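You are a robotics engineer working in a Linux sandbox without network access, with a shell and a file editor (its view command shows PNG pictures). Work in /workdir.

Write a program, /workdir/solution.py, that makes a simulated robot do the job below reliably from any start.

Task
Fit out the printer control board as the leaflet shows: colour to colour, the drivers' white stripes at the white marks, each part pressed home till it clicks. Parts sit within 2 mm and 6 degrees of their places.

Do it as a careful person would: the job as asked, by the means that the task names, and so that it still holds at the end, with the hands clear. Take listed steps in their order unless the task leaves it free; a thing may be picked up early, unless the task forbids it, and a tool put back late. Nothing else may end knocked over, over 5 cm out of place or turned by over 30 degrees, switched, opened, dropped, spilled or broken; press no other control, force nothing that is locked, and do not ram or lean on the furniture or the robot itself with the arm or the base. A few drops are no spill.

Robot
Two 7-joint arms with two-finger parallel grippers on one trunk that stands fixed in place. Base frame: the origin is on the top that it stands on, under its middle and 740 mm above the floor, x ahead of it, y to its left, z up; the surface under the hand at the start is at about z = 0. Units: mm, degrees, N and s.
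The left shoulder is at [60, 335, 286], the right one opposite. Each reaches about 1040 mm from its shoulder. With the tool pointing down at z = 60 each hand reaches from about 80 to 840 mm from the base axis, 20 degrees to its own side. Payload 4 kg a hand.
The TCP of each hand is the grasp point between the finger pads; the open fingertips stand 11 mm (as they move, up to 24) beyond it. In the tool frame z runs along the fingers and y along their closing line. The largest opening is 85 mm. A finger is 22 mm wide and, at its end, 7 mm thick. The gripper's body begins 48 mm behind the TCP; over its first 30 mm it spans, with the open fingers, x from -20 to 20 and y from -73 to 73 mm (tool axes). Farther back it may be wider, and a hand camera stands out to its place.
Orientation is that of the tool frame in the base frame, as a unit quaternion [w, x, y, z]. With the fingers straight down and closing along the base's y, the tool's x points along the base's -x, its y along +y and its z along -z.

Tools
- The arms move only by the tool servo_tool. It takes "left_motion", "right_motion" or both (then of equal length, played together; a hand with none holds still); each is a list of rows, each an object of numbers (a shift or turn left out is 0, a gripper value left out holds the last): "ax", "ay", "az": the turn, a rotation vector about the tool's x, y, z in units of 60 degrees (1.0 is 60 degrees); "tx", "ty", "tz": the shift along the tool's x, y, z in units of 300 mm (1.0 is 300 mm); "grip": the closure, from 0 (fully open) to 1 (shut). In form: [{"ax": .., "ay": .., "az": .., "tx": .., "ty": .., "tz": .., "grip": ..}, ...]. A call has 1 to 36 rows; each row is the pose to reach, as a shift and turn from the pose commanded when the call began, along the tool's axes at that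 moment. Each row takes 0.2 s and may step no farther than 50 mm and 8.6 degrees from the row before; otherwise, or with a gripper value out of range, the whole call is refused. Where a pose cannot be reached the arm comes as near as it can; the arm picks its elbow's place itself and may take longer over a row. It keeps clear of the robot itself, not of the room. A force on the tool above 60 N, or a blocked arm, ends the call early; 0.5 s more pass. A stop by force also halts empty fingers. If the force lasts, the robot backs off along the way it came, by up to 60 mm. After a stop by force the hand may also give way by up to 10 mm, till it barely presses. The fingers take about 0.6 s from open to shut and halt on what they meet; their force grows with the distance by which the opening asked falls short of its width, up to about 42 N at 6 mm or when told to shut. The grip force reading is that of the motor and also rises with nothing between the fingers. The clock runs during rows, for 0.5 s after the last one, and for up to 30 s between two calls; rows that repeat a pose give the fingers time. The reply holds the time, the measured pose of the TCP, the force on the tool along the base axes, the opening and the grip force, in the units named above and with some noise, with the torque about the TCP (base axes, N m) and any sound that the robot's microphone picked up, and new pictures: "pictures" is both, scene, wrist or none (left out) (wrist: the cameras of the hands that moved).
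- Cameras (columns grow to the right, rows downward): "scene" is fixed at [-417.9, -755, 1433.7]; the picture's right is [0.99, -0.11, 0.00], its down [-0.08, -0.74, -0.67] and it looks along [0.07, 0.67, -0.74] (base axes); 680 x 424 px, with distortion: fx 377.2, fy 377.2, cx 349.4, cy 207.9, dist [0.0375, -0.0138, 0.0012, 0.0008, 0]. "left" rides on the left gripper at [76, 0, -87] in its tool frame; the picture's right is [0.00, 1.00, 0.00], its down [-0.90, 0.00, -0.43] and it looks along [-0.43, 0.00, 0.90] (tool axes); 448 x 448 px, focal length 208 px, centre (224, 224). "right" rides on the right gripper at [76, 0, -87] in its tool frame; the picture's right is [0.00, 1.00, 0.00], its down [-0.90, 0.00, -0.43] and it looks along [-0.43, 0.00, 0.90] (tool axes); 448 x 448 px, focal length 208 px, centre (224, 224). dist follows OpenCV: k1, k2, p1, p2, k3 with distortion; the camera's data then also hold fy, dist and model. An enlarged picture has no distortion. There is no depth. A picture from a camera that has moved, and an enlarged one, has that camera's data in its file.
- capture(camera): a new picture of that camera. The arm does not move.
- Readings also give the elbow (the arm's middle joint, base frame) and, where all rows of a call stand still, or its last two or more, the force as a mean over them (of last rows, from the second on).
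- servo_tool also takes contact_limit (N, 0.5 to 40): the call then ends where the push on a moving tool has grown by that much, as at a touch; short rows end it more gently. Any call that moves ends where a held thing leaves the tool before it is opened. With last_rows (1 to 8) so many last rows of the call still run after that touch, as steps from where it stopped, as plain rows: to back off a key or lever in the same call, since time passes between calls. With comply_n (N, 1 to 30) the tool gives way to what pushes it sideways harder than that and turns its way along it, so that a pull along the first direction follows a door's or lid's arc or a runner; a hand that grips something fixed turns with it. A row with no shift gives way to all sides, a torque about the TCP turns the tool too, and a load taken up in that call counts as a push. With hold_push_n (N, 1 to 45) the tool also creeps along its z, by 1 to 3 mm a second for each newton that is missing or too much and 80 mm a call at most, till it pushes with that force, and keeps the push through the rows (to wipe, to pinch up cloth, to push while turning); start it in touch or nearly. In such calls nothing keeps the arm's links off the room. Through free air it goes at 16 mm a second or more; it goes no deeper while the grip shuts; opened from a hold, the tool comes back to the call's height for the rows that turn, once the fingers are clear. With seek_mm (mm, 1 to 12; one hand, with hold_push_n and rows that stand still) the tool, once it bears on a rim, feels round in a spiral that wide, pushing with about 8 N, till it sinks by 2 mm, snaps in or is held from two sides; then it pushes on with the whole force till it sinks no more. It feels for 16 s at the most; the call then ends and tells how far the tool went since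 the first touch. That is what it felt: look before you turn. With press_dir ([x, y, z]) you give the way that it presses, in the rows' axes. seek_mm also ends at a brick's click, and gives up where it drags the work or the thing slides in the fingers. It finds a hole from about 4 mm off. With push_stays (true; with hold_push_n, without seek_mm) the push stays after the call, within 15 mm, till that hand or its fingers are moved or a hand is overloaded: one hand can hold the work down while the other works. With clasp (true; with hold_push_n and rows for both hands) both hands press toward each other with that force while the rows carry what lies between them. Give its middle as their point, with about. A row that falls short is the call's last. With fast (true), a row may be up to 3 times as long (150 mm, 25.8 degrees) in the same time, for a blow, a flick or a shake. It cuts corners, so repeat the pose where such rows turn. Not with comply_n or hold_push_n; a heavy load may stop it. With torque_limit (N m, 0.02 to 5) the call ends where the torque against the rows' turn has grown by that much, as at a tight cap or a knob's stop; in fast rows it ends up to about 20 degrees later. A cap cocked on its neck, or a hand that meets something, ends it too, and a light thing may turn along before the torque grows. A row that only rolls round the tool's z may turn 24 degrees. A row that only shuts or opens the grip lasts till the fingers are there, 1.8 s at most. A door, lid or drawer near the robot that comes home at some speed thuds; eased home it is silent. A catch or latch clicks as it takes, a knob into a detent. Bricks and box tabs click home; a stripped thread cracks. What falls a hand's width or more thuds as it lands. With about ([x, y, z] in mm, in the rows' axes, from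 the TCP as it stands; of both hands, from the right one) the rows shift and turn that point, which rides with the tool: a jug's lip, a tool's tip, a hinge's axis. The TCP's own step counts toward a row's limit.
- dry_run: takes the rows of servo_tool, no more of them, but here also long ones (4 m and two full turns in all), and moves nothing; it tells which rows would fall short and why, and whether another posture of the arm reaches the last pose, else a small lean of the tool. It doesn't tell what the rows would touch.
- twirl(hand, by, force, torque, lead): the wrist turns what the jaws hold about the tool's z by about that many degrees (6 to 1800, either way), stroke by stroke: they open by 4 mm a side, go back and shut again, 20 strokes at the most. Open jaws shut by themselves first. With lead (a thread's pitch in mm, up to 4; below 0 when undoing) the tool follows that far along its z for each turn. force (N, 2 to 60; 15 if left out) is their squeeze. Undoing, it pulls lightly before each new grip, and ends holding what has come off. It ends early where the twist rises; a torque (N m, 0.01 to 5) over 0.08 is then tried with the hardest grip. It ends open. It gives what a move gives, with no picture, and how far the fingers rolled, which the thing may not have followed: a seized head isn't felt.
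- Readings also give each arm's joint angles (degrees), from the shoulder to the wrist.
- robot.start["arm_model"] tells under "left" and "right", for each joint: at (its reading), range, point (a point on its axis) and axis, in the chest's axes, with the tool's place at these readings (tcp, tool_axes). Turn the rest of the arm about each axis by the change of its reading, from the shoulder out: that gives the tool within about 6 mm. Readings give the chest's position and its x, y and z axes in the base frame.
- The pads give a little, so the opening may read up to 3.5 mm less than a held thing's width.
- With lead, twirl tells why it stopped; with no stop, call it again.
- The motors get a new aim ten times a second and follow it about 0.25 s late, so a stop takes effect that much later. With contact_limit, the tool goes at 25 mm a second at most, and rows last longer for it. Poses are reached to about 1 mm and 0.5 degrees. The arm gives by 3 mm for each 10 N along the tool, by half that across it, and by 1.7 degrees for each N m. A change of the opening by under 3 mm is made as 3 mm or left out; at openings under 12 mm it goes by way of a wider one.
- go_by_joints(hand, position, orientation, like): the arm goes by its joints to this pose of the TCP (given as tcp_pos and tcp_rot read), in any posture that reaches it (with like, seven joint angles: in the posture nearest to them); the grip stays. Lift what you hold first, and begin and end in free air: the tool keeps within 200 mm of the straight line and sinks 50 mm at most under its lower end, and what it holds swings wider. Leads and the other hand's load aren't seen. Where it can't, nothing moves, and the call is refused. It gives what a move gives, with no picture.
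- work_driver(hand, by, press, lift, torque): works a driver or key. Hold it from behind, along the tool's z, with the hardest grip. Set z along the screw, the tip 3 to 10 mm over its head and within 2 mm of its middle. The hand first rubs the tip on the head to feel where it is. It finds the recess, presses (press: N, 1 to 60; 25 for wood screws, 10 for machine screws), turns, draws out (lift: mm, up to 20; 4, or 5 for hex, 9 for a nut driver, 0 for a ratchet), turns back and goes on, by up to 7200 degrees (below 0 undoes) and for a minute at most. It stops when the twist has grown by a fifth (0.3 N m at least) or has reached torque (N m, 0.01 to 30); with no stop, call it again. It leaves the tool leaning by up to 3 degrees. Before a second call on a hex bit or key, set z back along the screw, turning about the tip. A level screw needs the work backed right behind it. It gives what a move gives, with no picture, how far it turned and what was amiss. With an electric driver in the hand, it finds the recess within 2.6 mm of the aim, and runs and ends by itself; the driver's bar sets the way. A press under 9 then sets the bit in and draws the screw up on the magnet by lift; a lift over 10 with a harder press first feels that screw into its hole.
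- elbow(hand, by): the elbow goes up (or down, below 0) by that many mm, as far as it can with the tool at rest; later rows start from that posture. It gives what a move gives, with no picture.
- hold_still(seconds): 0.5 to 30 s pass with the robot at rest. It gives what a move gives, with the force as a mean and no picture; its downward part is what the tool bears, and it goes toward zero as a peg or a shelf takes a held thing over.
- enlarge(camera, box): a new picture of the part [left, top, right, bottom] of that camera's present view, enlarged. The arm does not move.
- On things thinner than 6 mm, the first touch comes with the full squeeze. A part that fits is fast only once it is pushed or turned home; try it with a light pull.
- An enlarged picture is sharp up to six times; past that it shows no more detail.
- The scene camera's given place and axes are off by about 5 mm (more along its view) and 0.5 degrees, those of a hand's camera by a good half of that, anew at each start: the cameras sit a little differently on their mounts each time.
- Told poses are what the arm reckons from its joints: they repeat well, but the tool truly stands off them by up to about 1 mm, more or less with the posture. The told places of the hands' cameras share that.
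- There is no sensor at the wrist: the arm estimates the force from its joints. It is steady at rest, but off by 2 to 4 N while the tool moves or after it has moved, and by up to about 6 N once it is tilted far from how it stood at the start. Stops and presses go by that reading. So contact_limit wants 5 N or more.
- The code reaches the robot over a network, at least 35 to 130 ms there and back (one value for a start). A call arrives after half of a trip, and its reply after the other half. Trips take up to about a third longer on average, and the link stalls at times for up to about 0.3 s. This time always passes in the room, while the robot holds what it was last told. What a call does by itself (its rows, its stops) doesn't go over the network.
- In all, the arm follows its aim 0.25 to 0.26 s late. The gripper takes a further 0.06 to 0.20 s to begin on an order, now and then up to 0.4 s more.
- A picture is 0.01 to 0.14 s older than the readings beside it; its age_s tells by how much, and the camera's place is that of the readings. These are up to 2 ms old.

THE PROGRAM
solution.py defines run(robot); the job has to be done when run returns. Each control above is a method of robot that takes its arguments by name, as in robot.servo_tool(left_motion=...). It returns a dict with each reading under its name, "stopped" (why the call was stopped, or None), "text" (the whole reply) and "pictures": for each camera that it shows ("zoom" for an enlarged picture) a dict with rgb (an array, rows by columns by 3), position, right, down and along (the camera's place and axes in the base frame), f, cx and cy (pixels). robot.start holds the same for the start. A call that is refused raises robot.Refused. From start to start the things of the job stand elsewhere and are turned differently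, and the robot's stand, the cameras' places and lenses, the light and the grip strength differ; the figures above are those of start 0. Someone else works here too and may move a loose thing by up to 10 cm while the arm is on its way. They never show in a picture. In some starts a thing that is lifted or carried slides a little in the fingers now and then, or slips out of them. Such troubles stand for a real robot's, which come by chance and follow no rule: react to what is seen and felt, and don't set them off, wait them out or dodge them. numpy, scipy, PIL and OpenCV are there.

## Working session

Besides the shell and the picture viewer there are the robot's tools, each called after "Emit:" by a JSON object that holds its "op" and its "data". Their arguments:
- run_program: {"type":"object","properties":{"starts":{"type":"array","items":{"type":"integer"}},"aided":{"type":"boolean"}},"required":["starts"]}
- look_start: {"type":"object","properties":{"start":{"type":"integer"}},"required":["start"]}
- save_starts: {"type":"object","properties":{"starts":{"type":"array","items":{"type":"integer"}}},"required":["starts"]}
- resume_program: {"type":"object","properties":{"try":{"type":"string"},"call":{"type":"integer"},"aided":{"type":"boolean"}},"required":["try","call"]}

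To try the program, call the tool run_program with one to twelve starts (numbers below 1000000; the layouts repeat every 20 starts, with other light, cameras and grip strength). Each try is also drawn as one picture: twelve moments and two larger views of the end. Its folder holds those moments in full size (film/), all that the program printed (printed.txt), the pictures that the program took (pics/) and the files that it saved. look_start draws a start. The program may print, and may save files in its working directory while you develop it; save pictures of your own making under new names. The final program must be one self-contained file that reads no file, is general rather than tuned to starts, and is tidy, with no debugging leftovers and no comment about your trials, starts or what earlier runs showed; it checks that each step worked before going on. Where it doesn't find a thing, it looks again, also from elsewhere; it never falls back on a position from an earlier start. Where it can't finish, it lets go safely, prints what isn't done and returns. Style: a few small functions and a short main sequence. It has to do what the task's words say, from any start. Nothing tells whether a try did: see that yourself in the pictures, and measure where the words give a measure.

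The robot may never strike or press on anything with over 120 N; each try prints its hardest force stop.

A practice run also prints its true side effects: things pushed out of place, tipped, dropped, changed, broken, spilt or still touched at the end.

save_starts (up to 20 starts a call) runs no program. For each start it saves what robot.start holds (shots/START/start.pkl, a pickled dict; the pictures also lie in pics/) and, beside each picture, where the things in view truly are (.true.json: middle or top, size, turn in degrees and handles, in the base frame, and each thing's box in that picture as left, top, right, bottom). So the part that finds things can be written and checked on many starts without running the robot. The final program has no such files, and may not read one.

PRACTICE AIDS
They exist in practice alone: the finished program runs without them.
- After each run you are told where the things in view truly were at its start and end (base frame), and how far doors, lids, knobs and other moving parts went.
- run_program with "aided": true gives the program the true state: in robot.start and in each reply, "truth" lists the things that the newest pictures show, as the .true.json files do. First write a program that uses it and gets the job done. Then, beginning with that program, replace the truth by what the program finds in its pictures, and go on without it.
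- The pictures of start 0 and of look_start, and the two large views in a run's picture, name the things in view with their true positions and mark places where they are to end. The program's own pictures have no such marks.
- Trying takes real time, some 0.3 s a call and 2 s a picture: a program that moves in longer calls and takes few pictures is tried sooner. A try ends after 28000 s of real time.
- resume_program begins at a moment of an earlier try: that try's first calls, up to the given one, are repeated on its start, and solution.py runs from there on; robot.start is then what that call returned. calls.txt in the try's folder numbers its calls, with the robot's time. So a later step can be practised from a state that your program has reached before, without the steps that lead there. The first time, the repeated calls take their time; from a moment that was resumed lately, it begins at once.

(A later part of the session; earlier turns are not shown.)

```bash
cd /workdir; cat src/h_work.py
```

```text
# ---------------------------------------------------------------- handling the parts

FIRM_PUSH, HARD_PUSH = 28, 53  # N: with the part in the fingers; with the fingertips on top of it


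def look_down(bench, arm, point, yaw, radius, opening):
    """An enlarged picture of a point from close above it, with the hand turned to this yaw if it can be."""
    T = arm.over(tool_pose(point, yaw))
    bench.make_room(arm)
    if arm.awkwardness(T) < np.inf and clearance(hand_boxes(opening), T, bench.bodies())[0] > 8 and arm.reaches(T):
        bench.go(arm, T, opening)
    else:
        bench.go_look(arm, point, 175, range(-45, 46, 15))
    return arm.zoom(point, radius)


def locate(bench, part, T, view, span):
    """The part's pose in this view, near T and at that height, and how well its edges match."""
    view = bench.blocked(view, part)
    far = search(part.shape, T, view, span, np.arange(-2, 3) * 35 / part.radius)
    far = shifted(far, view.on_plane(view.project(apply(far, part.middle)), apply(T, part.middle)[2]) - apply(far, part.middle))
    starts = [T] + [shifted(far, step * unit(np.cross(view.T[:3, 0], UP))) for step in (0, -2, 2)]
    fits = [fit(part.shape, start, [view], (2, 2, 0.05, 0.05, 0.05, 4)) for start in starts]
    fits = [(found, edge_match(part.shape, found, [view])) for found in fits]
    return max(fits, key=lambda found: found[1] - gap(found[0], T)[0] / span / 12)


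def way_round(bench, part, T, view, doubt=0.04):
    """1 where the view speaks for the pose T, -1 where it shows the part the other way round, 0 where it does not tell."""
    lead = bench.likeness(part, T, view) - bench.likeness(part, T @ part.twin, view)
    return np.sign(lead) * (abs(lead) > doubt)


def look_for_holes(bench, arm, part):
    """A terminal block's way round, from a look at one of its long sides: one has wire holes, the other has none."""
    bench.go_look(arm, part.centre(), 190, (-30, -15, 0), along=part.T[:3, 1])
    view = arm.zoom(part.centre(), part.radius + 22)
    return way_round(bench, part, locate(bench, part, part.T, view, 3)[0], view, 0.01)


def confirm(bench, grasp):
    """Look at the part once more with the hand that is to take it, and set the grasp by that picture."""
    arm, part = grasp.arm, grasp.part
    view = look_down(bench, arm, part.centre(), yaw_of(part.T @ grasp.G), part.radius + 22, grasp.opening)
    T, match = locate(bench, part, part.T, view, 8)
    if match < 0.35 or bench.likeness(part, T, view) < 0.42:
        part.lose(part.centre())
        raise Setback(f"the {part.name} is not where it was")
    way, part.T = way_round(bench, part, T, view), T
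    track_trays(bench, view)
    if not way and part.kind == "terminal block":
        way = look_for_holes(bench, arm, part)
    if way < 0:
        part.T = T @ part.twin
        raise Setback(f"the {part.name} lies the other way round")
    grasp = Grasp(arm, part, grasp.facing, T, grasp.goal, grasp.final, bench.bodies(part))
    if grasp.cost == np.inf:
        raise Setback(f"the fingers have no room at the {part.name}")
    return grasp


def lower(arm, T, beyond=0):
    """Go down to T, or so far beyond it, till something is touched; gives the height left over T."""
    for limit in (6, 9):
        if (arm.aim - T)[2, 3] > 9:
            arm.move(shifted(T, 7 * UP), step=5, contact_limit=limit + 3)
        if (arm.aim - T)[2, 3] < 9:
            arm.move(shifted(T, -beyond * UP), step=1.5, settle=1, contact_limit=limit)
        if (arm.tool - T)[2, 3] < 1.5 or limit == 9:
            return (arm.tool - T)[2, 3]
        arm.move(shifted(arm.aim, 3 * UP))


def rise(arm):
    arm.move(shifted(arm.aim, 12 * UP), step=6)
    arm.move(arm.over(arm.aim), step=20)


def pick(bench, grasp):
    """Take the part and lift it clear."""
    arm, part, T = grasp.arm, grasp.part, grasp.start @ grasp.G
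    bench.go(arm, arm.over(T), grasp.opening)
    if abs(arm.width - grasp.opening) > 1.5:
        arm.grip(grasp.opening)
    height = lower(arm, T, 2 * grasp.touch)
    if height < 1.5:
        if grasp.touch or arm.reply["stopped"]:
            arm.move(shifted(arm.aim, ((T - arm.aim)[2, 3] + max(height + 1.2, 0.3)) * UP), settle=1)
        arm.grip(0)
        if -4 < arm.width - grasp.width < 1.5:
            arm.grasp, arm.held = grasp, inv(shifted(T, (arm.tool - T)[2, 3] * UP)) @ grasp.start
            part.T = None
            rise(arm)
            return check_lift(bench, arm)
        arm.grip(grasp.opening)
    rise(arm)
    raise Setback(f"the fingers missed the {part.name}")


def check_lift(bench, arm):
    """The part is to be in the fingers, and the tray or board in which it stuck is to have stayed on the table."""
    arm.check_hold()
    part = arm.grasp.part
    for shape, T in bench.trays + [(BOARD, bench.board)]:
        if clearance(part.shape.boxes, arm.grasp.start, [(shape.boxes, T)])[0] < -2 and not stands_at(bench, shape, T, arm.wide()):
            raise Setback(f"the {part.name} is jammed in its holder")


def release(arm):
    """Ease off the push, open the fingers a little and rise."""
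    grasp, arm.grasp = arm.grasp, None
    arm.move(shifted(arm.tool, -0.8 * UP), step=2, settle=1)
    arm.grip(grasp.width + 5)
    rise(arm)


def set_down(bench, arm, T):
    """Lay the held part down at this pose and let go."""
    part = arm.grasp.part
    bench.go(arm, arm.over(T @ inv(arm.held)))
    if any(gap(T, holder)[0] < 8 for holder in bench.holders(part)):
        T = aim_at_holder(bench, arm, T)
    height = lower(arm, T @ inv(arm.held), 3)
    arm.check_hold()
    if height > 4:
        bench.barred.append((part.shape.boxes, arm.tool @ arm.held))
        rise(arm)
        raise Setback(f"something is in the way of the {part.name}")
    part.T, part.last_seen = T, apply(T, part.middle)
    if part.doubtful or np.abs(T[2, :3]).max() < 0.99:
        part.lose(part.last_seen)
    release(arm)


def aim_at_holder(bench, arm, T):
    """Bring the held part close over the holder near T; gives its pose in there."""
    part = arm.grasp.part
    for height in (part.travel + 12, part.travel + 2):
        arm.check_hold()
        view = arm.zoom(T[:3, 3] + (arm.tool @ arm.held - T)[:3, 3] / 2, 55)
        track_held(arm, view)
        track_trays(bench, view)
        T = min(bench.holders(part), key=lambda holder: sum(gap(T, holder)))
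        lower(arm, shifted(T, height * UP) @ inv(arm.held))
    return T


def track_held(arm, view):
    """Measure the part in the fingers; it is taken to have slid only where the picture clearly says so."""
    part = arm.grasp.part
    ray, across = unit(apply(arm.tool @ arm.held, part.middle) - view.T[:3, 3]), arm.tool[:3, 1]
    axes = np.linalg.qr(np.c_[across, ray, np.cross(across, ray)])[0]

    def best(slides):
        """Of the slides (out of the fingers, round the pads, unlikeliness) the one that matches best, refined."""
        poses = [(arm.tool @ pose((0, 0, out), (0, turn, 0)) @ arm.held, price) for out, turn, price in slides]
        poses.sort(key=lambda tried: tried[1] - edge_match(part.shape, tried[0], [view]))
        poses = [(fit(part.shape, T, [view], (0.5, 0.3, 1, 2, 0.7, 0.7), axes=axes, reaches=(3, 2, 2)), price) for T, price in poses[:3]]
        return max(((edge_match(part.shape, T, [view]) - price, inv(arm.tool) @ T) for T, price in poses), key=lambda found: found[0])

    match, held = max(best([(0, 0, 0)]), best([(out, 0, 0.1) for out in np.arange(-3, 9.1, 0.33)]), key=lambda found: found[0])
    if match > 0.2 and (held - arm.held)[2, 3] > 1.6:
        held = best([(out, turn, (out - 3) ** 2 / 50 + turn ** 2 / 300) for out in range(1, 8) for turn in range(-8, 9)])[1]
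    if match > 0.2:
        arm.held = held


def hang_lower(arm, by):
    """The held part was felt to hang so much lower than believed; of such poses take the one that suits a picture."""
    part, ahead = arm.grasp.part, unit(np.cross(arm.tool[:3, 1], UP))
    T = arm.tool @ pose((0, 0, -by / arm.tool[2, 2])) @ arm.held
    view = arm.zoom(apply(T, part.middle), max(48, 1.2 * part.radius))
    x = max(np.arange(-4, 4.1, 0.25), key=lambda x: edge_match(part.shape, shifted(T, x * ahead), [view]) - abs(x) / 40)
    arm.held = inv(arm.tool) @ shifted(T, x * ahead)


def take_aim(bench, arm, span):
    """Measure the held part and the board in one picture; True if the board is about where it was."""
    part = arm.grasp.part
    arm.check_hold()
    view = arm.zoom((apply(arm.tool @ arm.held, part.middle) + apply(bench.board @ part.seat, part.middle)) / 2, max(48, 1.2 * part.radius))
    track_held(arm, view)
    return track_board(bench, view, span)


def push(bench, arm, rest, limit, depth):
    """Press straight down, yielding sideways, till the part clicks, the force is reached or the tool has sunk so deep."""
    floor = arm.tool[2, 3] - depth
    for _ in range(40):
        force = arm.force - rest
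        if bench.clicked() or force[2] > limit or arm.tool[2, 3] < floor:
            return
        arm.send([shifted(arm.aim, (*np.clip(0.2 * force[:2], -1, 1), -np.clip((limit - force[2]) / 4, 1, 2.5)))] * 2)
        if arm.reply["stopped"]:
            return


def holds_fast(bench, arm, rest):
    """Draw the held part back a little; if it clicks or pulls at the board, it is in its socket and goes down again."""
    down = arm.tool
    arm.move(shifted(down, 4 * UP), step=4, settle=2)
    fast = bench.clicked() or (arm.force - rest)[2] < -6
    if fast:
        arm.move(down, step=2)
    return fast


def hover(bench, arm, seat):
    """Bring the held part over its seat (given in the board's frame), wherever the board now stands."""
    for _ in range(4):
        if arm.awkwardness(bench.board @ seat @ inv(arm.held)) == np.inf:
            break
        bench.go(arm, arm.over(bench.board @ seat @ inv(arm.held)))
        if not take_aim(bench, arm, 8):
            look_for_board(bench, arm, [bench.board[:3, 3]] * 3)
        elif gap(arm.tool, arm.over(bench.board @ seat @ inv(arm.held)))[0] < 12:
            return
    raise Setback(f"the {arm.grasp.part.name} cannot be brought to its place")


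def insert(bench, arm, seat):
    """Set the held part into its seat and push it in."""
    grasp, part = arm.grasp, arm.grasp.part

    def at(height):
        return shifted(bench.board @ seat, height * UP) @ inv(arm.held)

    hover(bench, arm, seat)
    for tries, (x, y) in enumerate(((0, 0), (0, 0), (0.9, 0), (-0.9, 0), (0, 0.9), (0, -0.9))):
        if clearance(hand_sweep(grasp.width, grasp.width + 4), at(grasp.spare + 1.5), bench.bodies(part))[0] < 0:
            raise Setback(f"the fingers have no room at the place of the {part.name}")
        if lower(arm, at(part.travel + 4)) > 1.5:
            arm.move(shifted(arm.aim, 4 * UP))
        if not take_aim(bench, arm, 2.5):
            hover(bench, arm, seat)
            lower(arm, at(part.travel + 4))
        offset = np.r_[unit(arm.tool[:2, 1]) @ [[y, -x], [x, y]], 0]
        arm.move(shifted(at(part.travel + 2), offset), settle=1, contact_limit=10)
        rest = arm.force
        arm.move(shifted(at(-1.5), offset), step=1.5, contact_limit=7)
        push(bench, arm, rest, 11 + 3 * tries, part.travel + 3)
        arm.check_hold()
        height = (arm.tool - at(0))[2, 3]
        if height < max(part.travel, 3):
            push(bench, arm, rest, FIRM_PUSH, max(height, 0) + 1)
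            height = (arm.tool - at(0))[2, 3]
        if height < -4 and not bench.clicked():
            break
        if bench.clicked() or height < (part.travel - 2.2 if part.travel else 3) or holds_fast(bench, arm, rest):
            part.inserted, part.proud = True, max(1.5, height)
            return release(arm)
        if height > part.travel + 1.2:
            hang_lower(arm, min(height - max(part.travel, 1.5), 6))
    rise(arm)
    raise Setback(f"the {part.name} does not go in")


def check_seat(bench, arm, part, yaw):
    """Look whether the part stands in its place, the right way round; if not, it counts as loose again."""
    part.proud *= not bench.clicked()
    view = look_down(bench, arm, apply(bench.board @ part.seat, part.middle), yaw, part.radius + 30, 0)
    if not track_board(bench, view, 4):
        look_for_board(bench, arm, [bench.board[:3, 3]] * 3)
        raise Setback("the control board has moved")
    seat = bench.part_pose(part)
    T, match = (seat, 1) if bench.clicked() else locate(bench, part, seat, view, 3)
    distance, angle = gap(T, seat)
    if match < 0.3:
        part.lose(seat[:3, 3])
    elif way_round(bench, part, T, view) < 0:
        part.inserted, part.T = False, T @ part.twin
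    elif distance > 2.5 + 0.4 * part.proud or angle > 6:
        part.unseat(T)
    if not part.inserted:
        raise Setback(f"the {part.name} is not in its place")


def press_home(bench, part):
    """Press on the part with the shut fingertips till it clicks."""
    arm, on_top = presses(bench, part)[0]
    part.failures.append((arm, bench.board @ on_top))
    check_seat(bench, arm, part, yaw_of(bench.board @ on_top))
    T = bench.board @ on_top
    bench.go(arm, arm.over(T), 0)
    rest = arm.force
    if lower(arm, shifted(T, (part.proud + 3) * UP), part.proud + 5) < 1.5:
        push(bench, arm, rest, HARD_PUSH, part.proud + 5)
    height = (arm.tool - T)[2, 3]
    part.proud = np.clip(height, 0, part.travel + 2)
    arm.move(shifted(T, 15 * UP), step=6)
    rise(arm)
    if height < -4 and not bench.clicked():
        part.lose(T[:3, 3])
        raise Setback(f"the place of the {part.name} is empty")


def carry(bench, grasp):
    """Take the part and bring it to the grasp's goal; where that fails, lay it back."""
    arm, part, seat = grasp.arm, grasp.part, inv(bench.board) @ grasp.goal
    part.failures.append((arm, grasp.start @ grasp.G))
    bench.make_room(arm)
    if not (arm.reaches(grasp.start @ grasp.G) and arm.reaches(grasp.goal @ grasp.G)):
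        raise Setback(f"the {arm.side} arm does not reach the {part.name}")
    grasp = confirm(bench, grasp)
    try:
        pick(bench, grasp)
        insert(bench, arm, seat) if grasp.final else set_down(bench, arm, grasp.goal)
        part.failures.pop()
    finally:
        let_go(bench, arm)
        if part.T is None and not part.inserted and np.linalg.norm((part.last_seen - (bench.board @ part.seat)[:3, 3])[:2]) < 30:
            part.inserted, part.proud = True, part.travel / 2  # it may have fallen into its place


def let_go(bench, arm):
    """Whatever the hand still holds goes back to where it was taken."""
    for _ in range(3):
        with contextlib.suppress(Setback, bench.robot.Refused):
            if arm.grasp:
                arm.check_hold()
                arm.grasp.part.doubtful = True
                set_down(bench, arm, arm.grasp.start)
    if arm.grasp:
        lower(arm, shifted(arm.aim, -arm.aim[2, 3] * UP))
        arm.grasp.part.lose(arm.tool[:3, 3])
        release(arm)


def drag_clear(bench, part):
    """Where the fingers have no room round a part, draw it under the shut fingertips to where it lies freer."""
    for arm, T, way in drags(bench, part):
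        if arm.reaches(T):
            bench.go(arm, arm.over(T), 0)
            if lower(arm, T, 3) < 3:
                arm.move(shifted(arm.aim, way), step=3, hold_push_n=5, press_dir=(-T[2, :3]).tolist())
            part.lose(part.centre() + way)
            return rise(arm)
    raise Setback(f"there is no way to take the {part.name}")


def advance(bench, part):
    """Take the part one step further, from wherever it now is."""
    arm = next((arm for arm in bench.arms if not arm.parked), bench.arms[0])
    if not part.inserted:
        if part.T is None:
            find_part(bench, part)
        grasp = plan(bench, part)
        part.stuck += not grasp
        if grasp:
            carry(bench, grasp)
        elif part.stuck % 2:
            part.lose(part.centre())
        else:
            drag_clear(bench, part)
    elif bench.clicked():
        check_seat(bench, arm, part, yaw_of(arm.tool))
        part.done = True
    else:
        press_home(bench, part)
        part.presses += 1
        if not bench.clicked() and part.presses % 2 == 0:
            part.unseat(shifted(bench.board @ part.seat, part.proud * UP))


def fit_part(bench, part):
    for _ in range(30):
        loose = not bench.clicked()
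        with contextlib.suppress(Setback, bench.robot.Refused):
            advance(bench, part)
        if loose and bench.clicked():
            part.T, part.inserted = None, True
        if part.done:
            return
        if part.vain_searches == 4:
            break
    raise Setback(f"the {part.name} could not be fitted")


def persist(bench, tries, step, *arguments):
    """Run a step, again after each setback."""
    for left in reversed(range(tries)):
        try:
            return step(bench, *arguments)
        except Setback:
            if not left:
                raise


def run(robot):
    bench = Bench(robot)
    try:
        survey(bench)
        for part in bench.parts:
            fit_part(bench, part)
    except (Setback, robot.Refused) as setback:
        print(f"Stopped: {setback}. Not fitted:", ", ".join(part.name for part in bench.parts if not part.done))
    for arm in bench.arms:
        try:
            arm.park(bench.bodies())
        except (Setback, robot.Refused):
            rise(arm)
```

```bash
cd /workdir; cat src/d_find.py; cat src/e_arm.py
```

```text
# ---------------------------------------------------------------- finding things in pictures

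def spot_board(view):
    """A rough pose of the control board from the pattern of its coloured sockets, and how well that matches."""
    centre, half, step = view.T[:2, 3], 500, 2.5
    maps = {colour: np.minimum(cv2.GaussianBlur(view.from_above(view.mask(colour), centre, half, step, RIM), (0, 0), 1.5), 0.4)
            for colour in ("red", "green", "blue", "yellow", "orange")}
    best = (0, None)
    for yaw in range(0, 360, 3):
        total = 0
        for colour, x, y, _, mouth in SOCKETS[:-1]:
            for at in {(x, y - mouth[1] / 2), (x, y + mouth[1] / 2)}:
                dx, dy, _ = np.round(apply(pose(turn=(0, 0, yaw)), (*at, 0)) / step).astype(int)
                total = total + maps[colour][40 + dx:dx - 40, 40 + dy:dy - 40] / (0.4 * 24)
        i, j = np.unravel_index(np.argmax(total), total.shape)
        if total[i, j] > best[0]:
            best = (total[i, j], pose((*(centre - half + step * np.array([i + 40, j + 40])), 0), (0, 0, yaw)))
    return best


def mosaic(views, images, centre, half, step, z):
    """The mean of the images, laid on the level z."""
    clear = [view.from_above(view.clear, centre, half, step, z) for view in views]
    total = sum(c * view.from_above(image, centre, half, step, z) for c, view, image in zip(clear, views, images))
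    return total / np.maximum(sum(clear), 1)


def spot_trays(views, centre):
    """The wooden rectangles that the views show, and a measure of how well a tray's holders suit one of them."""
    half, step = 560, 2.5
    wood = mosaic(views, [view.mask("wood") for view in views], centre, half, step, 8).astype(np.float32)
    grid = np.insert(np.mgrid[-64:65, -64:65].transpose(1, 2, 0) * step, 2, 0, axis=2)
    scores, yaws, found = 0 * wood, 0 * wood, []
    for yaw in range(0, 180, 2):
        beyond = (np.abs(grid @ pose(turn=(0, 0, yaw))[:3, :2]) - (85, 110)).max(2)
        inner, border = beyond < 0, np.abs(beyond - 6) < 6
        score = cv2.filter2D(wood, -1, inner / inner.sum() - 0.3 * border / border.sum(), borderType=cv2.BORDER_CONSTANT)
        scores, yaws = np.maximum(scores, score), np.where(score > scores, yaw, yaws)
    while len(found) < 2 and scores.max() > 0.45:
        i, j = np.unravel_index(np.argmax(scores), scores.shape)
        scores[max(i - 60, 0):i + 60, max(j - 60, 0):j + 60] = 0
        T = pose((*(centre[:2] - half + step * np.array([i, j])), 0), (0, 0, yaws[i, j]))
        found.append(fit(tray_shape([]), T, views, (5, 5, 0.1, 0.05, 0.05, 3), reaches=(4, 3, 2)))

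    def holders_seen(shape, T):
        steps = np.array([(0, 0, 0), (1, 0, 0), (-1, 0, 0), (0, 1, 0), (0, -1, 0)])
        points = apply(T, shape.boxes[1:].mean(1)[:, None] + steps * (np.ptp(shape.boxes[1:], axis=1)[:, None] / 2 + 12))
        seen = sample(wood, (points[..., 1::-1] - centre[1::-1] + half) / step)
        return np.maximum(np.sort(seen[:, 1:])[:, 1] - seen[:, 0], 0).mean()

    return found, holders_seen


def tell_trays(rectangles, holders_seen):
    """Which rectangle is which tray, and which way round."""
    choices = [[max(((shape, T @ pose(turn=(0, 0, a))) for a in (0, 180)), key=lambda c: holders_seen(*c))
                for shape, T in zip(shapes, rectangles)] for shapes in (TRAYS, TRAYS[::-1])]
    return max(choices, key=lambda trays: sum(holders_seen(*tray) for tray in trays))


def meet(eyes, rays):
    """The point nearest to the rays from these eyes."""
    across = np.eye(3) - rays[..., None] * rays[..., None, :]
    return np.linalg.solve(across.sum(-3) + 1e-9 * np.eye(3), (across @ eyes[..., None]).sum(-3))[..., 0]


def spot_leaflet(views, board):
    """The slanted leaflet behind the board as a body, from the print that several views show of it; None if it is not seen."""
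    sift, marks, points = cv2.SIFT_create(contrastThreshold=0.02), [], [np.zeros((0, 3))]
    for view in views:
        keys, looks = sift.detectAndCompute(cv2.cvtColor(view.rgb, cv2.COLOR_RGB2GRAY), view.clear.astype(np.uint8))
        if len(keys) > 1:
            marks.append((view.T[:3, 3], view.ray(cv2.KeyPoint_convert(keys)), looks))
    for (a, rays_a, looks_a), (b, rays_b, looks_b) in itertools.combinations(marks, 2):
        pairs = np.array([(rays_a[m.queryIdx], rays_b[m.trainIdx]) for m in cv2.BFMatcher(crossCheck=True).match(looks_a, looks_b)])
        normal, p = np.cross(pairs[:, 0], pairs[:, 1]), meet(np.array([a, b]), pairs)
        points.append(p[(np.abs(unit(normal) @ (b - a)) < 2) & (np.linalg.norm(normal, axis=1) > 0.15) & (np.abs(p[:, 2] - 150) < 120)])
    points, best = np.vstack(points), []
    for yaw in range(360 if len(points) else 0):
        T = pose(turn=(0, 0, yaw)) @ pose(turn=(54, 0, 0))
        local = points @ T[:3, :3]
        near = (np.abs(local[:, 2] - local[:, 2, None]) < 4) & (local[:, 2] < min(0, board @ T[:3, 2]) - 60)
        if near.sum(1).max() > len(best):
            best, slant = local[near[np.argmax(near.sum(1))]], T
    if len(best) < 30:
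        return None
    (low, _, _), (_, _, face), (high, _, _) = np.percentile(best, [5, 50, 95], axis=0)
    foot = -face / np.tan(np.radians(54))
    return np.array([[(min(low, high - 420), foot, face - 30), (max(high, low + 420), foot + 335, face + 14)]]), slant


class Glimpse:
    """The small piece of a view in which a part may lie; the mask holds its colour, and which pixels count."""

    def __init__(self, view, mask, point, radius):
        self.view, self.scale = view, 16 * view.pixel_size(point) / radius
        self.origin = view.project(point) - 32 / self.scale
        uv = np.mgrid[:64, :64][::-1].transpose(1, 2, 0) / self.scale + self.origin
        self.colour, self.counts = cv2.split(sample(cv2.GaussianBlur(mask, (0, 0), 0.35 / self.scale), uv, cv2.BORDER_CONSTANT))

    def overlap(self, shape, T):
        """How well the shape's colour covers that of the picture, for each shift (none at 10, 10)."""
        body = self.view.paint(shape, T, self.origin + 9.67 / self.scale, 3 * self.scale, (132, 132))
        body = cv2.resize(body.astype(np.float32), (44, 44), interpolation=cv2.INTER_AREA)
        both, around, painted = (cv2.matchTemplate(image, pattern, cv2.TM_CCORR) for image, pattern in (
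            (self.colour, body), (self.colour ** 2, cv2.dilate(np.ceil(body), np.ones((9, 9)))), (self.counts, body ** 2)))
        return both / (np.maximum(painted, 0.3 * (body ** 2).sum()) + around - both + 1)


def silhouettes(part, point, views, masks, turns):
    """(overlap, pose) for each turn of a part, shifted to where it covers its colour best; the best first."""
    glimpses = [Glimpse(view, mask, point, part.radius) for view, mask in zip(views, masks)]
    eyes, tried = np.array([view.T[:3, 3] for view in views]), []
    for R in turns:
        T = pose(point) @ R @ pose(-part.middle)
        peaks = [cv2.minMaxLoc(g.overlap(part.shape, T))[1::2] for g in glimpses]
        rays = np.array([g.view.ray(g.origin + (np.array(at) + 22) / g.scale) for g, (_, at) in zip(glimpses, peaks)])
        tried.append((np.mean([value for value, _ in peaks]), shifted(T, meet(eyes, rays) - point)))
    return sorted(tried, key=lambda t: -t[0] - 0.03 * (t[1][2, 2] > 0.95))


def recognise(part, point, views, masks, turns, floors):
    """A score from 0 to 1 and the best pose of a part near this point among the given turns, not sunk into the floors."""
    tried = silhouettes(part, point, views, masks, turns)
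    for _ in range(2):
        if np.linalg.norm(apply(tried[0][1], part.middle) - point) > 10:
            point = apply(tried[0][1], part.middle)
            tried = max(tried, silhouettes(part, point, views, masks, turns), key=lambda poses: poses[0][0])
    starts = []
    for value, T in tried:
        if value > max(0.35, tried[0][0] - 0.12) and len(starts) < 8 and all(
                gap(T @ turn, other)[1] > 25 for other in starts for turn in part.turns):
            starts.append(T)

    def refined(T, reaches):
        T = fit(part.shape, T, views, (3, 3, 3, 6, 6, 12), reaches=reaches)
        sunk = max(0, -2 - clearance(part.shape.boxes, T, floors)[0])
        return likeness(part, T, views, masks) + 0.02 * (T[2, 2] > 0.95) - 0.03 * sunk, T

    fits = sorted(((*refined(T, (7, 5, 3, 2, 2)), T) for T in starts), key=lambda found: -found[0])
    again = [refined(by_edges(part, T, views), (3, 2, 2)) for score, _, T in fits[:3] if score > 0.4]
    return max([found[:2] for found in fits] + again, key=lambda found: found[0], default=(0, None))


def by_edges(part, T, views):
    """The pose shifted and turned about the vertical to where the edges in each view put the part."""
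    seen = [search(part.shape, T, view, 3 + part.radius / 20, np.arange(-2, 3) * 35 / part.radius) for view in views]
    eyes, middle = np.array([view.T[:3, 3] for view in views]), apply(T, part.middle)
    found = meet(eyes, unit(np.array([apply(S, part.middle) for S in seen]) - eyes))
    return nudged(T, np.r_[found - middle, np.mean([turn_of(S @ inv(T)) for S in seen], axis=0)], middle)


def likeness(part, T, views, masks):
    """From 0 to 1, how well colour and edges agree with the part at this pose."""
    cover = [Glimpse(view, mask, apply(T, part.middle), part.radius).overlap(part.shape, T)[10, 10] for view, mask in zip(views, masks)]
    return (np.mean(cover) + edge_match(part.shape, T, views) + edges_explained(part.shape, T, views)) / 3


def resting_turns(part):
    return [pose(turn=(0, 0, yaw)) @ rest for rest in part.rests for yaw in np.arange(0, 360, min(12, 250 / part.radius))]


def any_turns(part):
    turns = [pose(turn=turn) for turn in Rotation.random(2000 // len(part.turns), random_state=0).as_rotvec(degrees=True)]
    return resting_turns(part) + [R for R in turns if len(part.rests) > 1 or R[2, 2] > 0.5]


def colour_spots(stations, centre, half, size):
    """Places where each station (a list of views with their masks) sees a blob, the strongest first."""
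    step, levels = 2.0, (6, 14, 22, 30, 38)

    def seen(station, z):
        layer = np.max([view.from_above(mask, centre, half, step, z) for view, mask in station], axis=0)
        return cv2.GaussianBlur(layer, (0, 0), size / 3 / step)

    blobs = np.array([np.sqrt(np.prod([seen(station, z) for station in stations], axis=0)) for z in levels])
    spots, (x, y) = [], np.mgrid[-half:half:step, -half:half:step]
    while len(spots) < 6 and blobs.max() > 0.12:
        k, i, j = np.unravel_index(np.argmax(blobs), blobs.shape)
        spots.append(np.array([centre[0] + x[i, j], centre[1] + y[i, j], levels[k]]))
        blobs[:, np.hypot(x - x[i, j], y - y[i, j]) < 1.4 * size] = 0
    return spots

# ---------------------------------------------------------------- arms

DOWN = pose(turn=(0, 180, 0))
MOUNT = pose((76.35, 0, -87), (0, -25.5, 0)) @ pose(turn=(0, 0, 90))
TABLE_CLEAR = 68


class Setback(Exception):
    """A step did not work; the caller looks again and retries."""


def tool_pose(at, yaw, lean=(0, 0, 0)):
    """The tool pointing down, leaned (about y: above 0 lifts the camera), then turned about the vertical."""
    return pose(at, (0, 0, yaw)) @ pose(turn=lean) @ DOWN


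def yaw_of(T):
    """The turn of tool poses about the vertical."""
    return np.degrees(np.arctan2(-T[..., 1, 0] - T[..., 0, 1], T[..., 1, 1] - T[..., 0, 0]))


def lean_of(T):
    return np.degrees(np.arccos(np.clip(-T[..., 2, 2], -1, 1)))


def tip_length(width):
    """How far the fingertips stand beyond the TCP."""
    return np.interp(width, [0, 12, 17, 25, 34, 51, 68, 85], [24.1, 24.5, 24.4, 24, 23.2, 20.8, 16.8, 11])


def hand_boxes(width):
    """The hand as boxes in the tool frame; the first four are the fingers."""
    t, w = tip_length(width), width / 2
    boxes = []
    for s in (-1, 1):
        boxes += [[(-11, s * w, t - 38), (11, s * (w + 7), t)], [(-8, s * (w + 7), t - 44), (8, s * (w + 14), t - 6)]]
    for s in (-1, 1):
        boxes += [[(-16, s * w, t - 58), (16, s * (w + 28), t - 39)], [(-19, s * w / 2, t - 76), (19, s * (w + 42), t - 58)]]
    boxes += [[(-20, -73, -110), (20, 73, -48)], [(-55, -40, -150), (40, 40, -86)], [(40, -16, -130), (102, 16, -83)],
              [(40, -46, -185), (85, 46, -135)], [(-48, -48, -360), (48, 48, -150)]]
    return np.sort(np.array(boxes, float), axis=1)


def clearance(boxes, T, bodies, shifts=np.zeros((1, 3))):
    """For each shift of the boxes at pose T, their least gap (below 0: overlap) to the bodies, up to 10 mm."""
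    least = np.full(len(shifts), 10.0)
    mid, half = boxes.mean(1), (boxes[:, 1] - boxes[:, 0]) / 2
    for others, B in bodies:
        rel = inv(B) @ T
        A = rel[:3, :3].T
        crossed = (A[:, None, [1, 2, 0]] * np.eye(3)[:, [2, 0, 1]] - A[:, None, [2, 0, 1]] * np.eye(3)[:, [1, 2, 0]]).reshape(9, 3)
        axes = unit(np.vstack([np.eye(3), A, crossed[np.linalg.norm(crossed, axis=1) > 0.05]])).T
        apart = (apply(rel, mid) @ axes)[:, None] - others.mean(1) @ axes
        span = (half @ np.abs(A @ axes))[:, None] + (others[:, 1] - others[:, 0]) / 2 @ np.abs(axes)
        moves = shifts @ B[:3, :3] @ axes
        near = (np.abs(apart) - span - np.abs(moves).max(0)).max(2) < 10
        if near.any():
            least = np.minimum(least, (np.abs(apart[near] + moves[:, None]) - span[near]).max(2).min(1))
    return least


def between(stations, step, turn):
    """Poses along stations given as (x, y, z, yaw, lean vector), at most step and turn apart."""
    poses = []
    for a, b in zip(stations, stations[1:]):
        d = b - a
        count = int(np.ceil(max(np.linalg.norm(d[:3]) / step, np.linalg.norm(d[3:]) / turn, 1e-6)))
        poses += [tool_pose(s[:3], s[3], s[4:]) for s in a + d * np.arange(1, count + 1)[:, None] / count]
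    return poses


def station(T):
    return np.r_[T[:3, 3], yaw_of(T), turn_of(pose(turn=(0, 0, -yaw_of(T))) @ T @ DOWN)]


class Arm:
    """One arm with its hand and camera."""

    def __init__(self, robot, side, scenery):
        self.robot, self.side, self.scenery = robot, side, scenery
        start = robot.start
        points = np.array(start["arm_model"][side]["point"]) + start["chest position"]
        self.shoulder = points[1]
        self.upper, self.fore = np.linalg.norm(points[3] - points[1]), np.linalg.norm(points[5] - points[3])
        self.hand = np.linalg.norm(np.array(start["arm_model"][side]["tcp"]) + start["chest position"] - points[5])
        self.mirror = 1 if start["arm_model"][side]["axis"][0][2] > 0 else -1
        self.columns = [(self.shoulder[:2], 190), (self.shoulder[:2] * [1, -1], 190), (np.array(start["chest position"][:2]), 130)]
        self.grasp = self.held = None  # what the hand holds, and its pose in the tool's frame
        self.parked = False
        self.clicks = 0  # parts heard to snap in, less those heard to pop out
        self.read(start)
        self.aim = self.home = self.tool
        self.mount = MOUNT
        self.lens = start["pictures"][side]
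        self.white = table_white(self.lens["rgb"])

    def read(self, reply):
        w, x, y, z = reply[self.side + "_tcp_rot"]
        self.tool = pose(reply[self.side + "_tcp_pos"], Rotation.from_quat([x, y, z, w]).as_rotvec(degrees=True))
        self.width = reply[self.side + "_grip_width"]
        self.force = np.array(reply[self.side + "_wrist_force"])
        self.joints = np.array(reply[self.side + "_joint angles"])
        self.elbow = np.array(reply[self.side + "_elbow"])
        self.reply = reply
        self.clicks += sum(1 if sound == "snap" else -1 for sound in re.findall(r"snap|\bpop", str(reply.get("heard", ""))))

    def rows(self, poses):
        rows, last = [], np.zeros(3)
        for T in poses:
            step = inv(self.aim) @ T
            turn = turn_of(step)
            turn = min((turn, turn - 360 * unit(turn)), key=lambda option: np.linalg.norm(option - last))
            rows.append(dict(zip(("tx", "ty", "tz", "ax", "ay", "az"), map(float, np.r_[step[:3, 3] / 300, turn / 60]))))
            last = turn
        return rows

    def send(self, poses, opening=None, **options):
        rows = self.rows(poses)
        if opening is not None:
            rows = [dict(row, grip=float(np.clip(1 - opening / 85, 0, 1))) for row in rows]
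        self.read(self.robot.servo_tool(**{self.side + "_motion": rows}, **options))
        self.aim = self.tool if self.reply["stopped"] else poses[-1]

    def play(self, poses, opening=None, **options):
        """Run the tool through these poses in free air; True if nothing stopped it."""
        for i in range(0, len(poses), 20):
            length = gap(self.aim, poses[i:i + 20][-1])[0]
            self.send(poses[i:i + 20], opening, **options)
            distance, angle = gap(self.aim, self.tool)
            error = np.r_[(self.tool - self.aim)[:3, 3], turn_of(self.tool @ inv(self.aim))]
            self.aim = nudged(self.aim, error if distance > 1 or angle > 1 else error / 4, self.aim[:3, 3])
            if self.reply["stopped"] or distance > 3 + 0.012 * length or angle > 2:
                return False
        return True

    def move(self, T, step=40.0, settle=0, **options):
        """Go straight to a pose near by."""
        a, b = station(self.aim), station(T)
        b[3] = a[3] + wrap(b[3] - a[3])
        return self.play(between([a, b], step, 8) + [T] * settle, **options)

    def grip(self, opening):
        self.send([self.aim], opening)

    def check_hold(self):
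        if self.width < max(self.grasp.width - 6, 1):
            part, self.grasp = self.grasp.part, None
            part.lose(self.tool[:3, 3])
            raise Setback(f"the {part.name} slipped out")

    def boxes(self):
        """The hand and what it holds."""
        if not self.grasp:
            return hand_boxes(self.width)
        points = apply(self.held, corners(self.grasp.part.shape.boxes))
        return np.concatenate([hand_boxes(self.grasp.width), [[points.min(0), points.max(0)]]])

    def wrist(self, T):
        """From the shoulder to the wrist."""
        return T[..., :3, 3] - self.hand * T[..., :3, 2] - self.shoulder

    def highest_elbow(self, T):
        d, ahead = np.linalg.norm(self.wrist(T), axis=-1, keepdims=True), unit(self.wrist(T))
        along = (d * d + self.upper ** 2 - self.fore ** 2) / (2 * d)
        return along * ahead + np.sqrt(np.maximum(self.upper ** 2 - along ** 2, 0)) * unit(UP - ahead[..., 2:] * ahead)

    def strain(self, T):
        """0 where the arm reaches these poses with ease, 1 and more where it cannot."""
        d = np.linalg.norm(self.wrist(T), axis=-1)
        bend = np.degrees(np.arccos(np.clip((unit(self.wrist(T) - self.highest_elbow(T)) * T[..., :3, 2]).sum(-1), -1, 1)))
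        crowding = [room - slim - np.linalg.norm(T[..., :2, :] @ (x, 0, z, 1) - column, axis=-1) for column, room in self.columns
                    for x, z, slim in ((0, 0, 35), (0, -150, 0), (0, -300, 0), (60, -110, 0))]
        return np.max([0 * d, (300 - d) / 45, (d - 660) / 55, (bend - 90) / 22, np.max(crowding, axis=0) / 60], axis=0)

    def winding(self, T):
        """The tool's yaw from the arm's own heading; the last joint allows about 0 to 360 degrees of it."""
        return (yaw_of(T) - np.degrees(np.arctan2(self.wrist(T)[..., 1], self.wrist(T)[..., 0]))) % 360

    def awkwardness(self, T):
        lean, strain = lean_of(T), self.strain(T)
        cost = (lean / 50) ** 2 + 1.5 * strain + np.maximum(0, np.abs(self.winding(T) - 180) - 140) / 80
        return np.where((lean > 63) | (strain > 1), np.inf, cost)

    def shortfall(self, poses):
        """Why the arm could not run through these poses, or None."""
        return self.robot.dry_run(**{self.side + "_motion": self.rows(poses[:36])}).get(self.side + " hand would fall short")

    def reaches(self, T):
        why = self.shortfall([T])
        return not why or "another posture of the arm reaches" in why

    def over(self, T, extra=0):
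        """The pose T, raised till the hand and its load are higher than all on the trays and the board."""
        return shifted(T, max(0, TABLE_CLEAR + extra - apply(T, corners(self.boxes()))[:, 2].min()) * UP)

    def routes(self, T, bodies):
        """Ways to T that rise over the things on the table, cross and come down."""
        a, b = station(self.aim), station(T)
        short = wrap(b[3] - a[3])
        wound = self.mirror * self.joints[6] - wrap(self.winding(self.aim) + short - self.winding(T))
        turns = sorted((short, short - np.sign(short) * 360), key=lambda turn: max(abs(wound + turn), 172))
        for extra, upright, turn in itertools.product((0, 70, 150), (False, True), turns):
            b[3] = a[3] + turn
            a2, b2 = a.copy(), b.copy()
            a2[2], b2[2] = self.over(self.aim, extra)[2, 3], self.over(T, extra)[2, 3]
            a3, b3 = (s * [1, 1, 1, 1, 0, 0, 0] for s in (a2, b2))
            cross = [a2, a3, b3, b2] if upright else [a2, b2]
            if all(clearance(self.boxes(), P, bodies)[0] > 8 for P in between(cross, 40, 15)):
                yield [a] + cross + [b.copy()]

    def travel(self, T, bodies, opening=None):
        """Go to T without touching the bodies, from a posture with the elbow well up."""
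        if self.parked or (self.elbow - self.shoulder - self.highest_elbow(self.tool))[2] < -110:
            self.change_posture(T)
        for fresh in (False, True):
            for stations in itertools.islice(self.routes(T, bodies), 8):
                if not self.shortfall(between(stations, 150, 35)):
                    if self.play(between(stations, 42, 8) + [T], opening=opening) and (gap(T, self.tool)[0] < 1 or self.move(T)):
                        return
                    raise Setback(f"the {self.side} arm was stopped on its way")
            if not fresh:
                self.change_posture(T)
        raise Setback(f"the {self.side} arm finds no way")

    def heading(self, T):
        x, y, _ = T[:3, 3] - self.shoulder
        return np.degrees(np.arctan2(y, x))

    def swing(self, heading, distance, height, winding):
        """High over the table, go by the joints into the plain elbow-up posture; True if that worked."""
        lift = max(0, 230 - self.aim[2, 3])
        self.move(shifted(self.aim, lift * UP) @ pose(turn=(0, 0, self.mirror * self.joints[6] * lift / 1000)))
        goal = tool_pose(apply(pose((*self.shoulder[:2], 0), (0, 0, heading)), (distance, 0, height)), heading + winding)
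        like = [self.mirror * heading, 20, 0, 95, 0, 65, self.mirror * np.clip(winding - 180, -170, 170)]
        x, y, z, w = Rotation.from_matrix(goal[:3, :3]).as_quat().tolist()
        try:
            self.read(self.robot.go_by_joints(hand=self.side, position=goal[:3, 3].tolist(), orientation=[w, x, y, z],
                                              like=np.array(like).tolist()))
        except self.robot.Refused:
            return False
        self.aim, self.parked = self.tool, False
        return not self.reply["stopped"]

    def change_posture(self, T):
        self.swing(self.heading(T), np.clip(np.linalg.norm((T[:3, 3] - self.shoulder)[:2]), 330, 480), 260, self.winding(T))

    def park(self, bodies):
        """Wait high up near the own shoulder, a little outward of where the hand stood at the start."""
        heading = self.heading(self.home) + 40 * np.sign(self.shoulder[1])
        at = apply(pose((*self.shoulder[:2], 0), (0, 0, heading)), (250, 0, 450))
        if np.linalg.norm(at - self.tool[:3, 3]) > 20 and not self.swing(heading, 250, 450, 180):
            self.travel(tool_pose(at, heading + 180), bodies)
        self.parked = True

    def viewpoint(self, target, distance, yaw, lean=0, above=10):
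        """The tool pose that shows the target from that distance, so many degrees above the picture's middle."""
        T = tool_pose((0, 0, 0), yaw, (0, lean, 0))
        a = np.radians(above)
        return shifted(T, target - apply(T @ self.mount, distance * np.array([0, -np.sin(a), np.cos(a)])))

    def view(self, picture):
        """A view from the present pose; the picture's axes tell the tool's turn more finely than the readings."""
        axes = Rotation.from_matrix(np.array([picture[k] for k in ("right", "down", "along")]).T).as_matrix()
        self.tool = self.tool.copy()
        self.tool[:3, :3] = axes @ MOUNT[:3, :3].T
        return View(picture, self.tool @ self.mount, self.white, [(self.boxes()[:9], self.tool)] + self.scenery)

    def wide(self):
        return self.view(self.robot.capture(camera=self.side)["pictures"][self.side])

    def zoom(self, target, radius):
        """An enlarged picture of a ball around the target."""
        x, y, z = apply(inv(self.tool @ self.mount), target)
        size = np.array(np.shape(self.lens["rgb"])[1::-1])
        half = np.clip(self.lens["f"] * radius * np.linalg.norm([x, y, z]) / z ** 2, size[0] / 12, size.min() / 2.05)
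        u, v = np.clip(self.lens["f"] * np.array([x, y]) / z + [self.lens["cx"], self.lens["cy"]], half, size - half)
        box = [float(b) for b in (u - half, v - half, u + half, v + half)]
        return self.view(self.robot.enlarge(camera=self.side, box=box)["pictures"]["zoom"])
```

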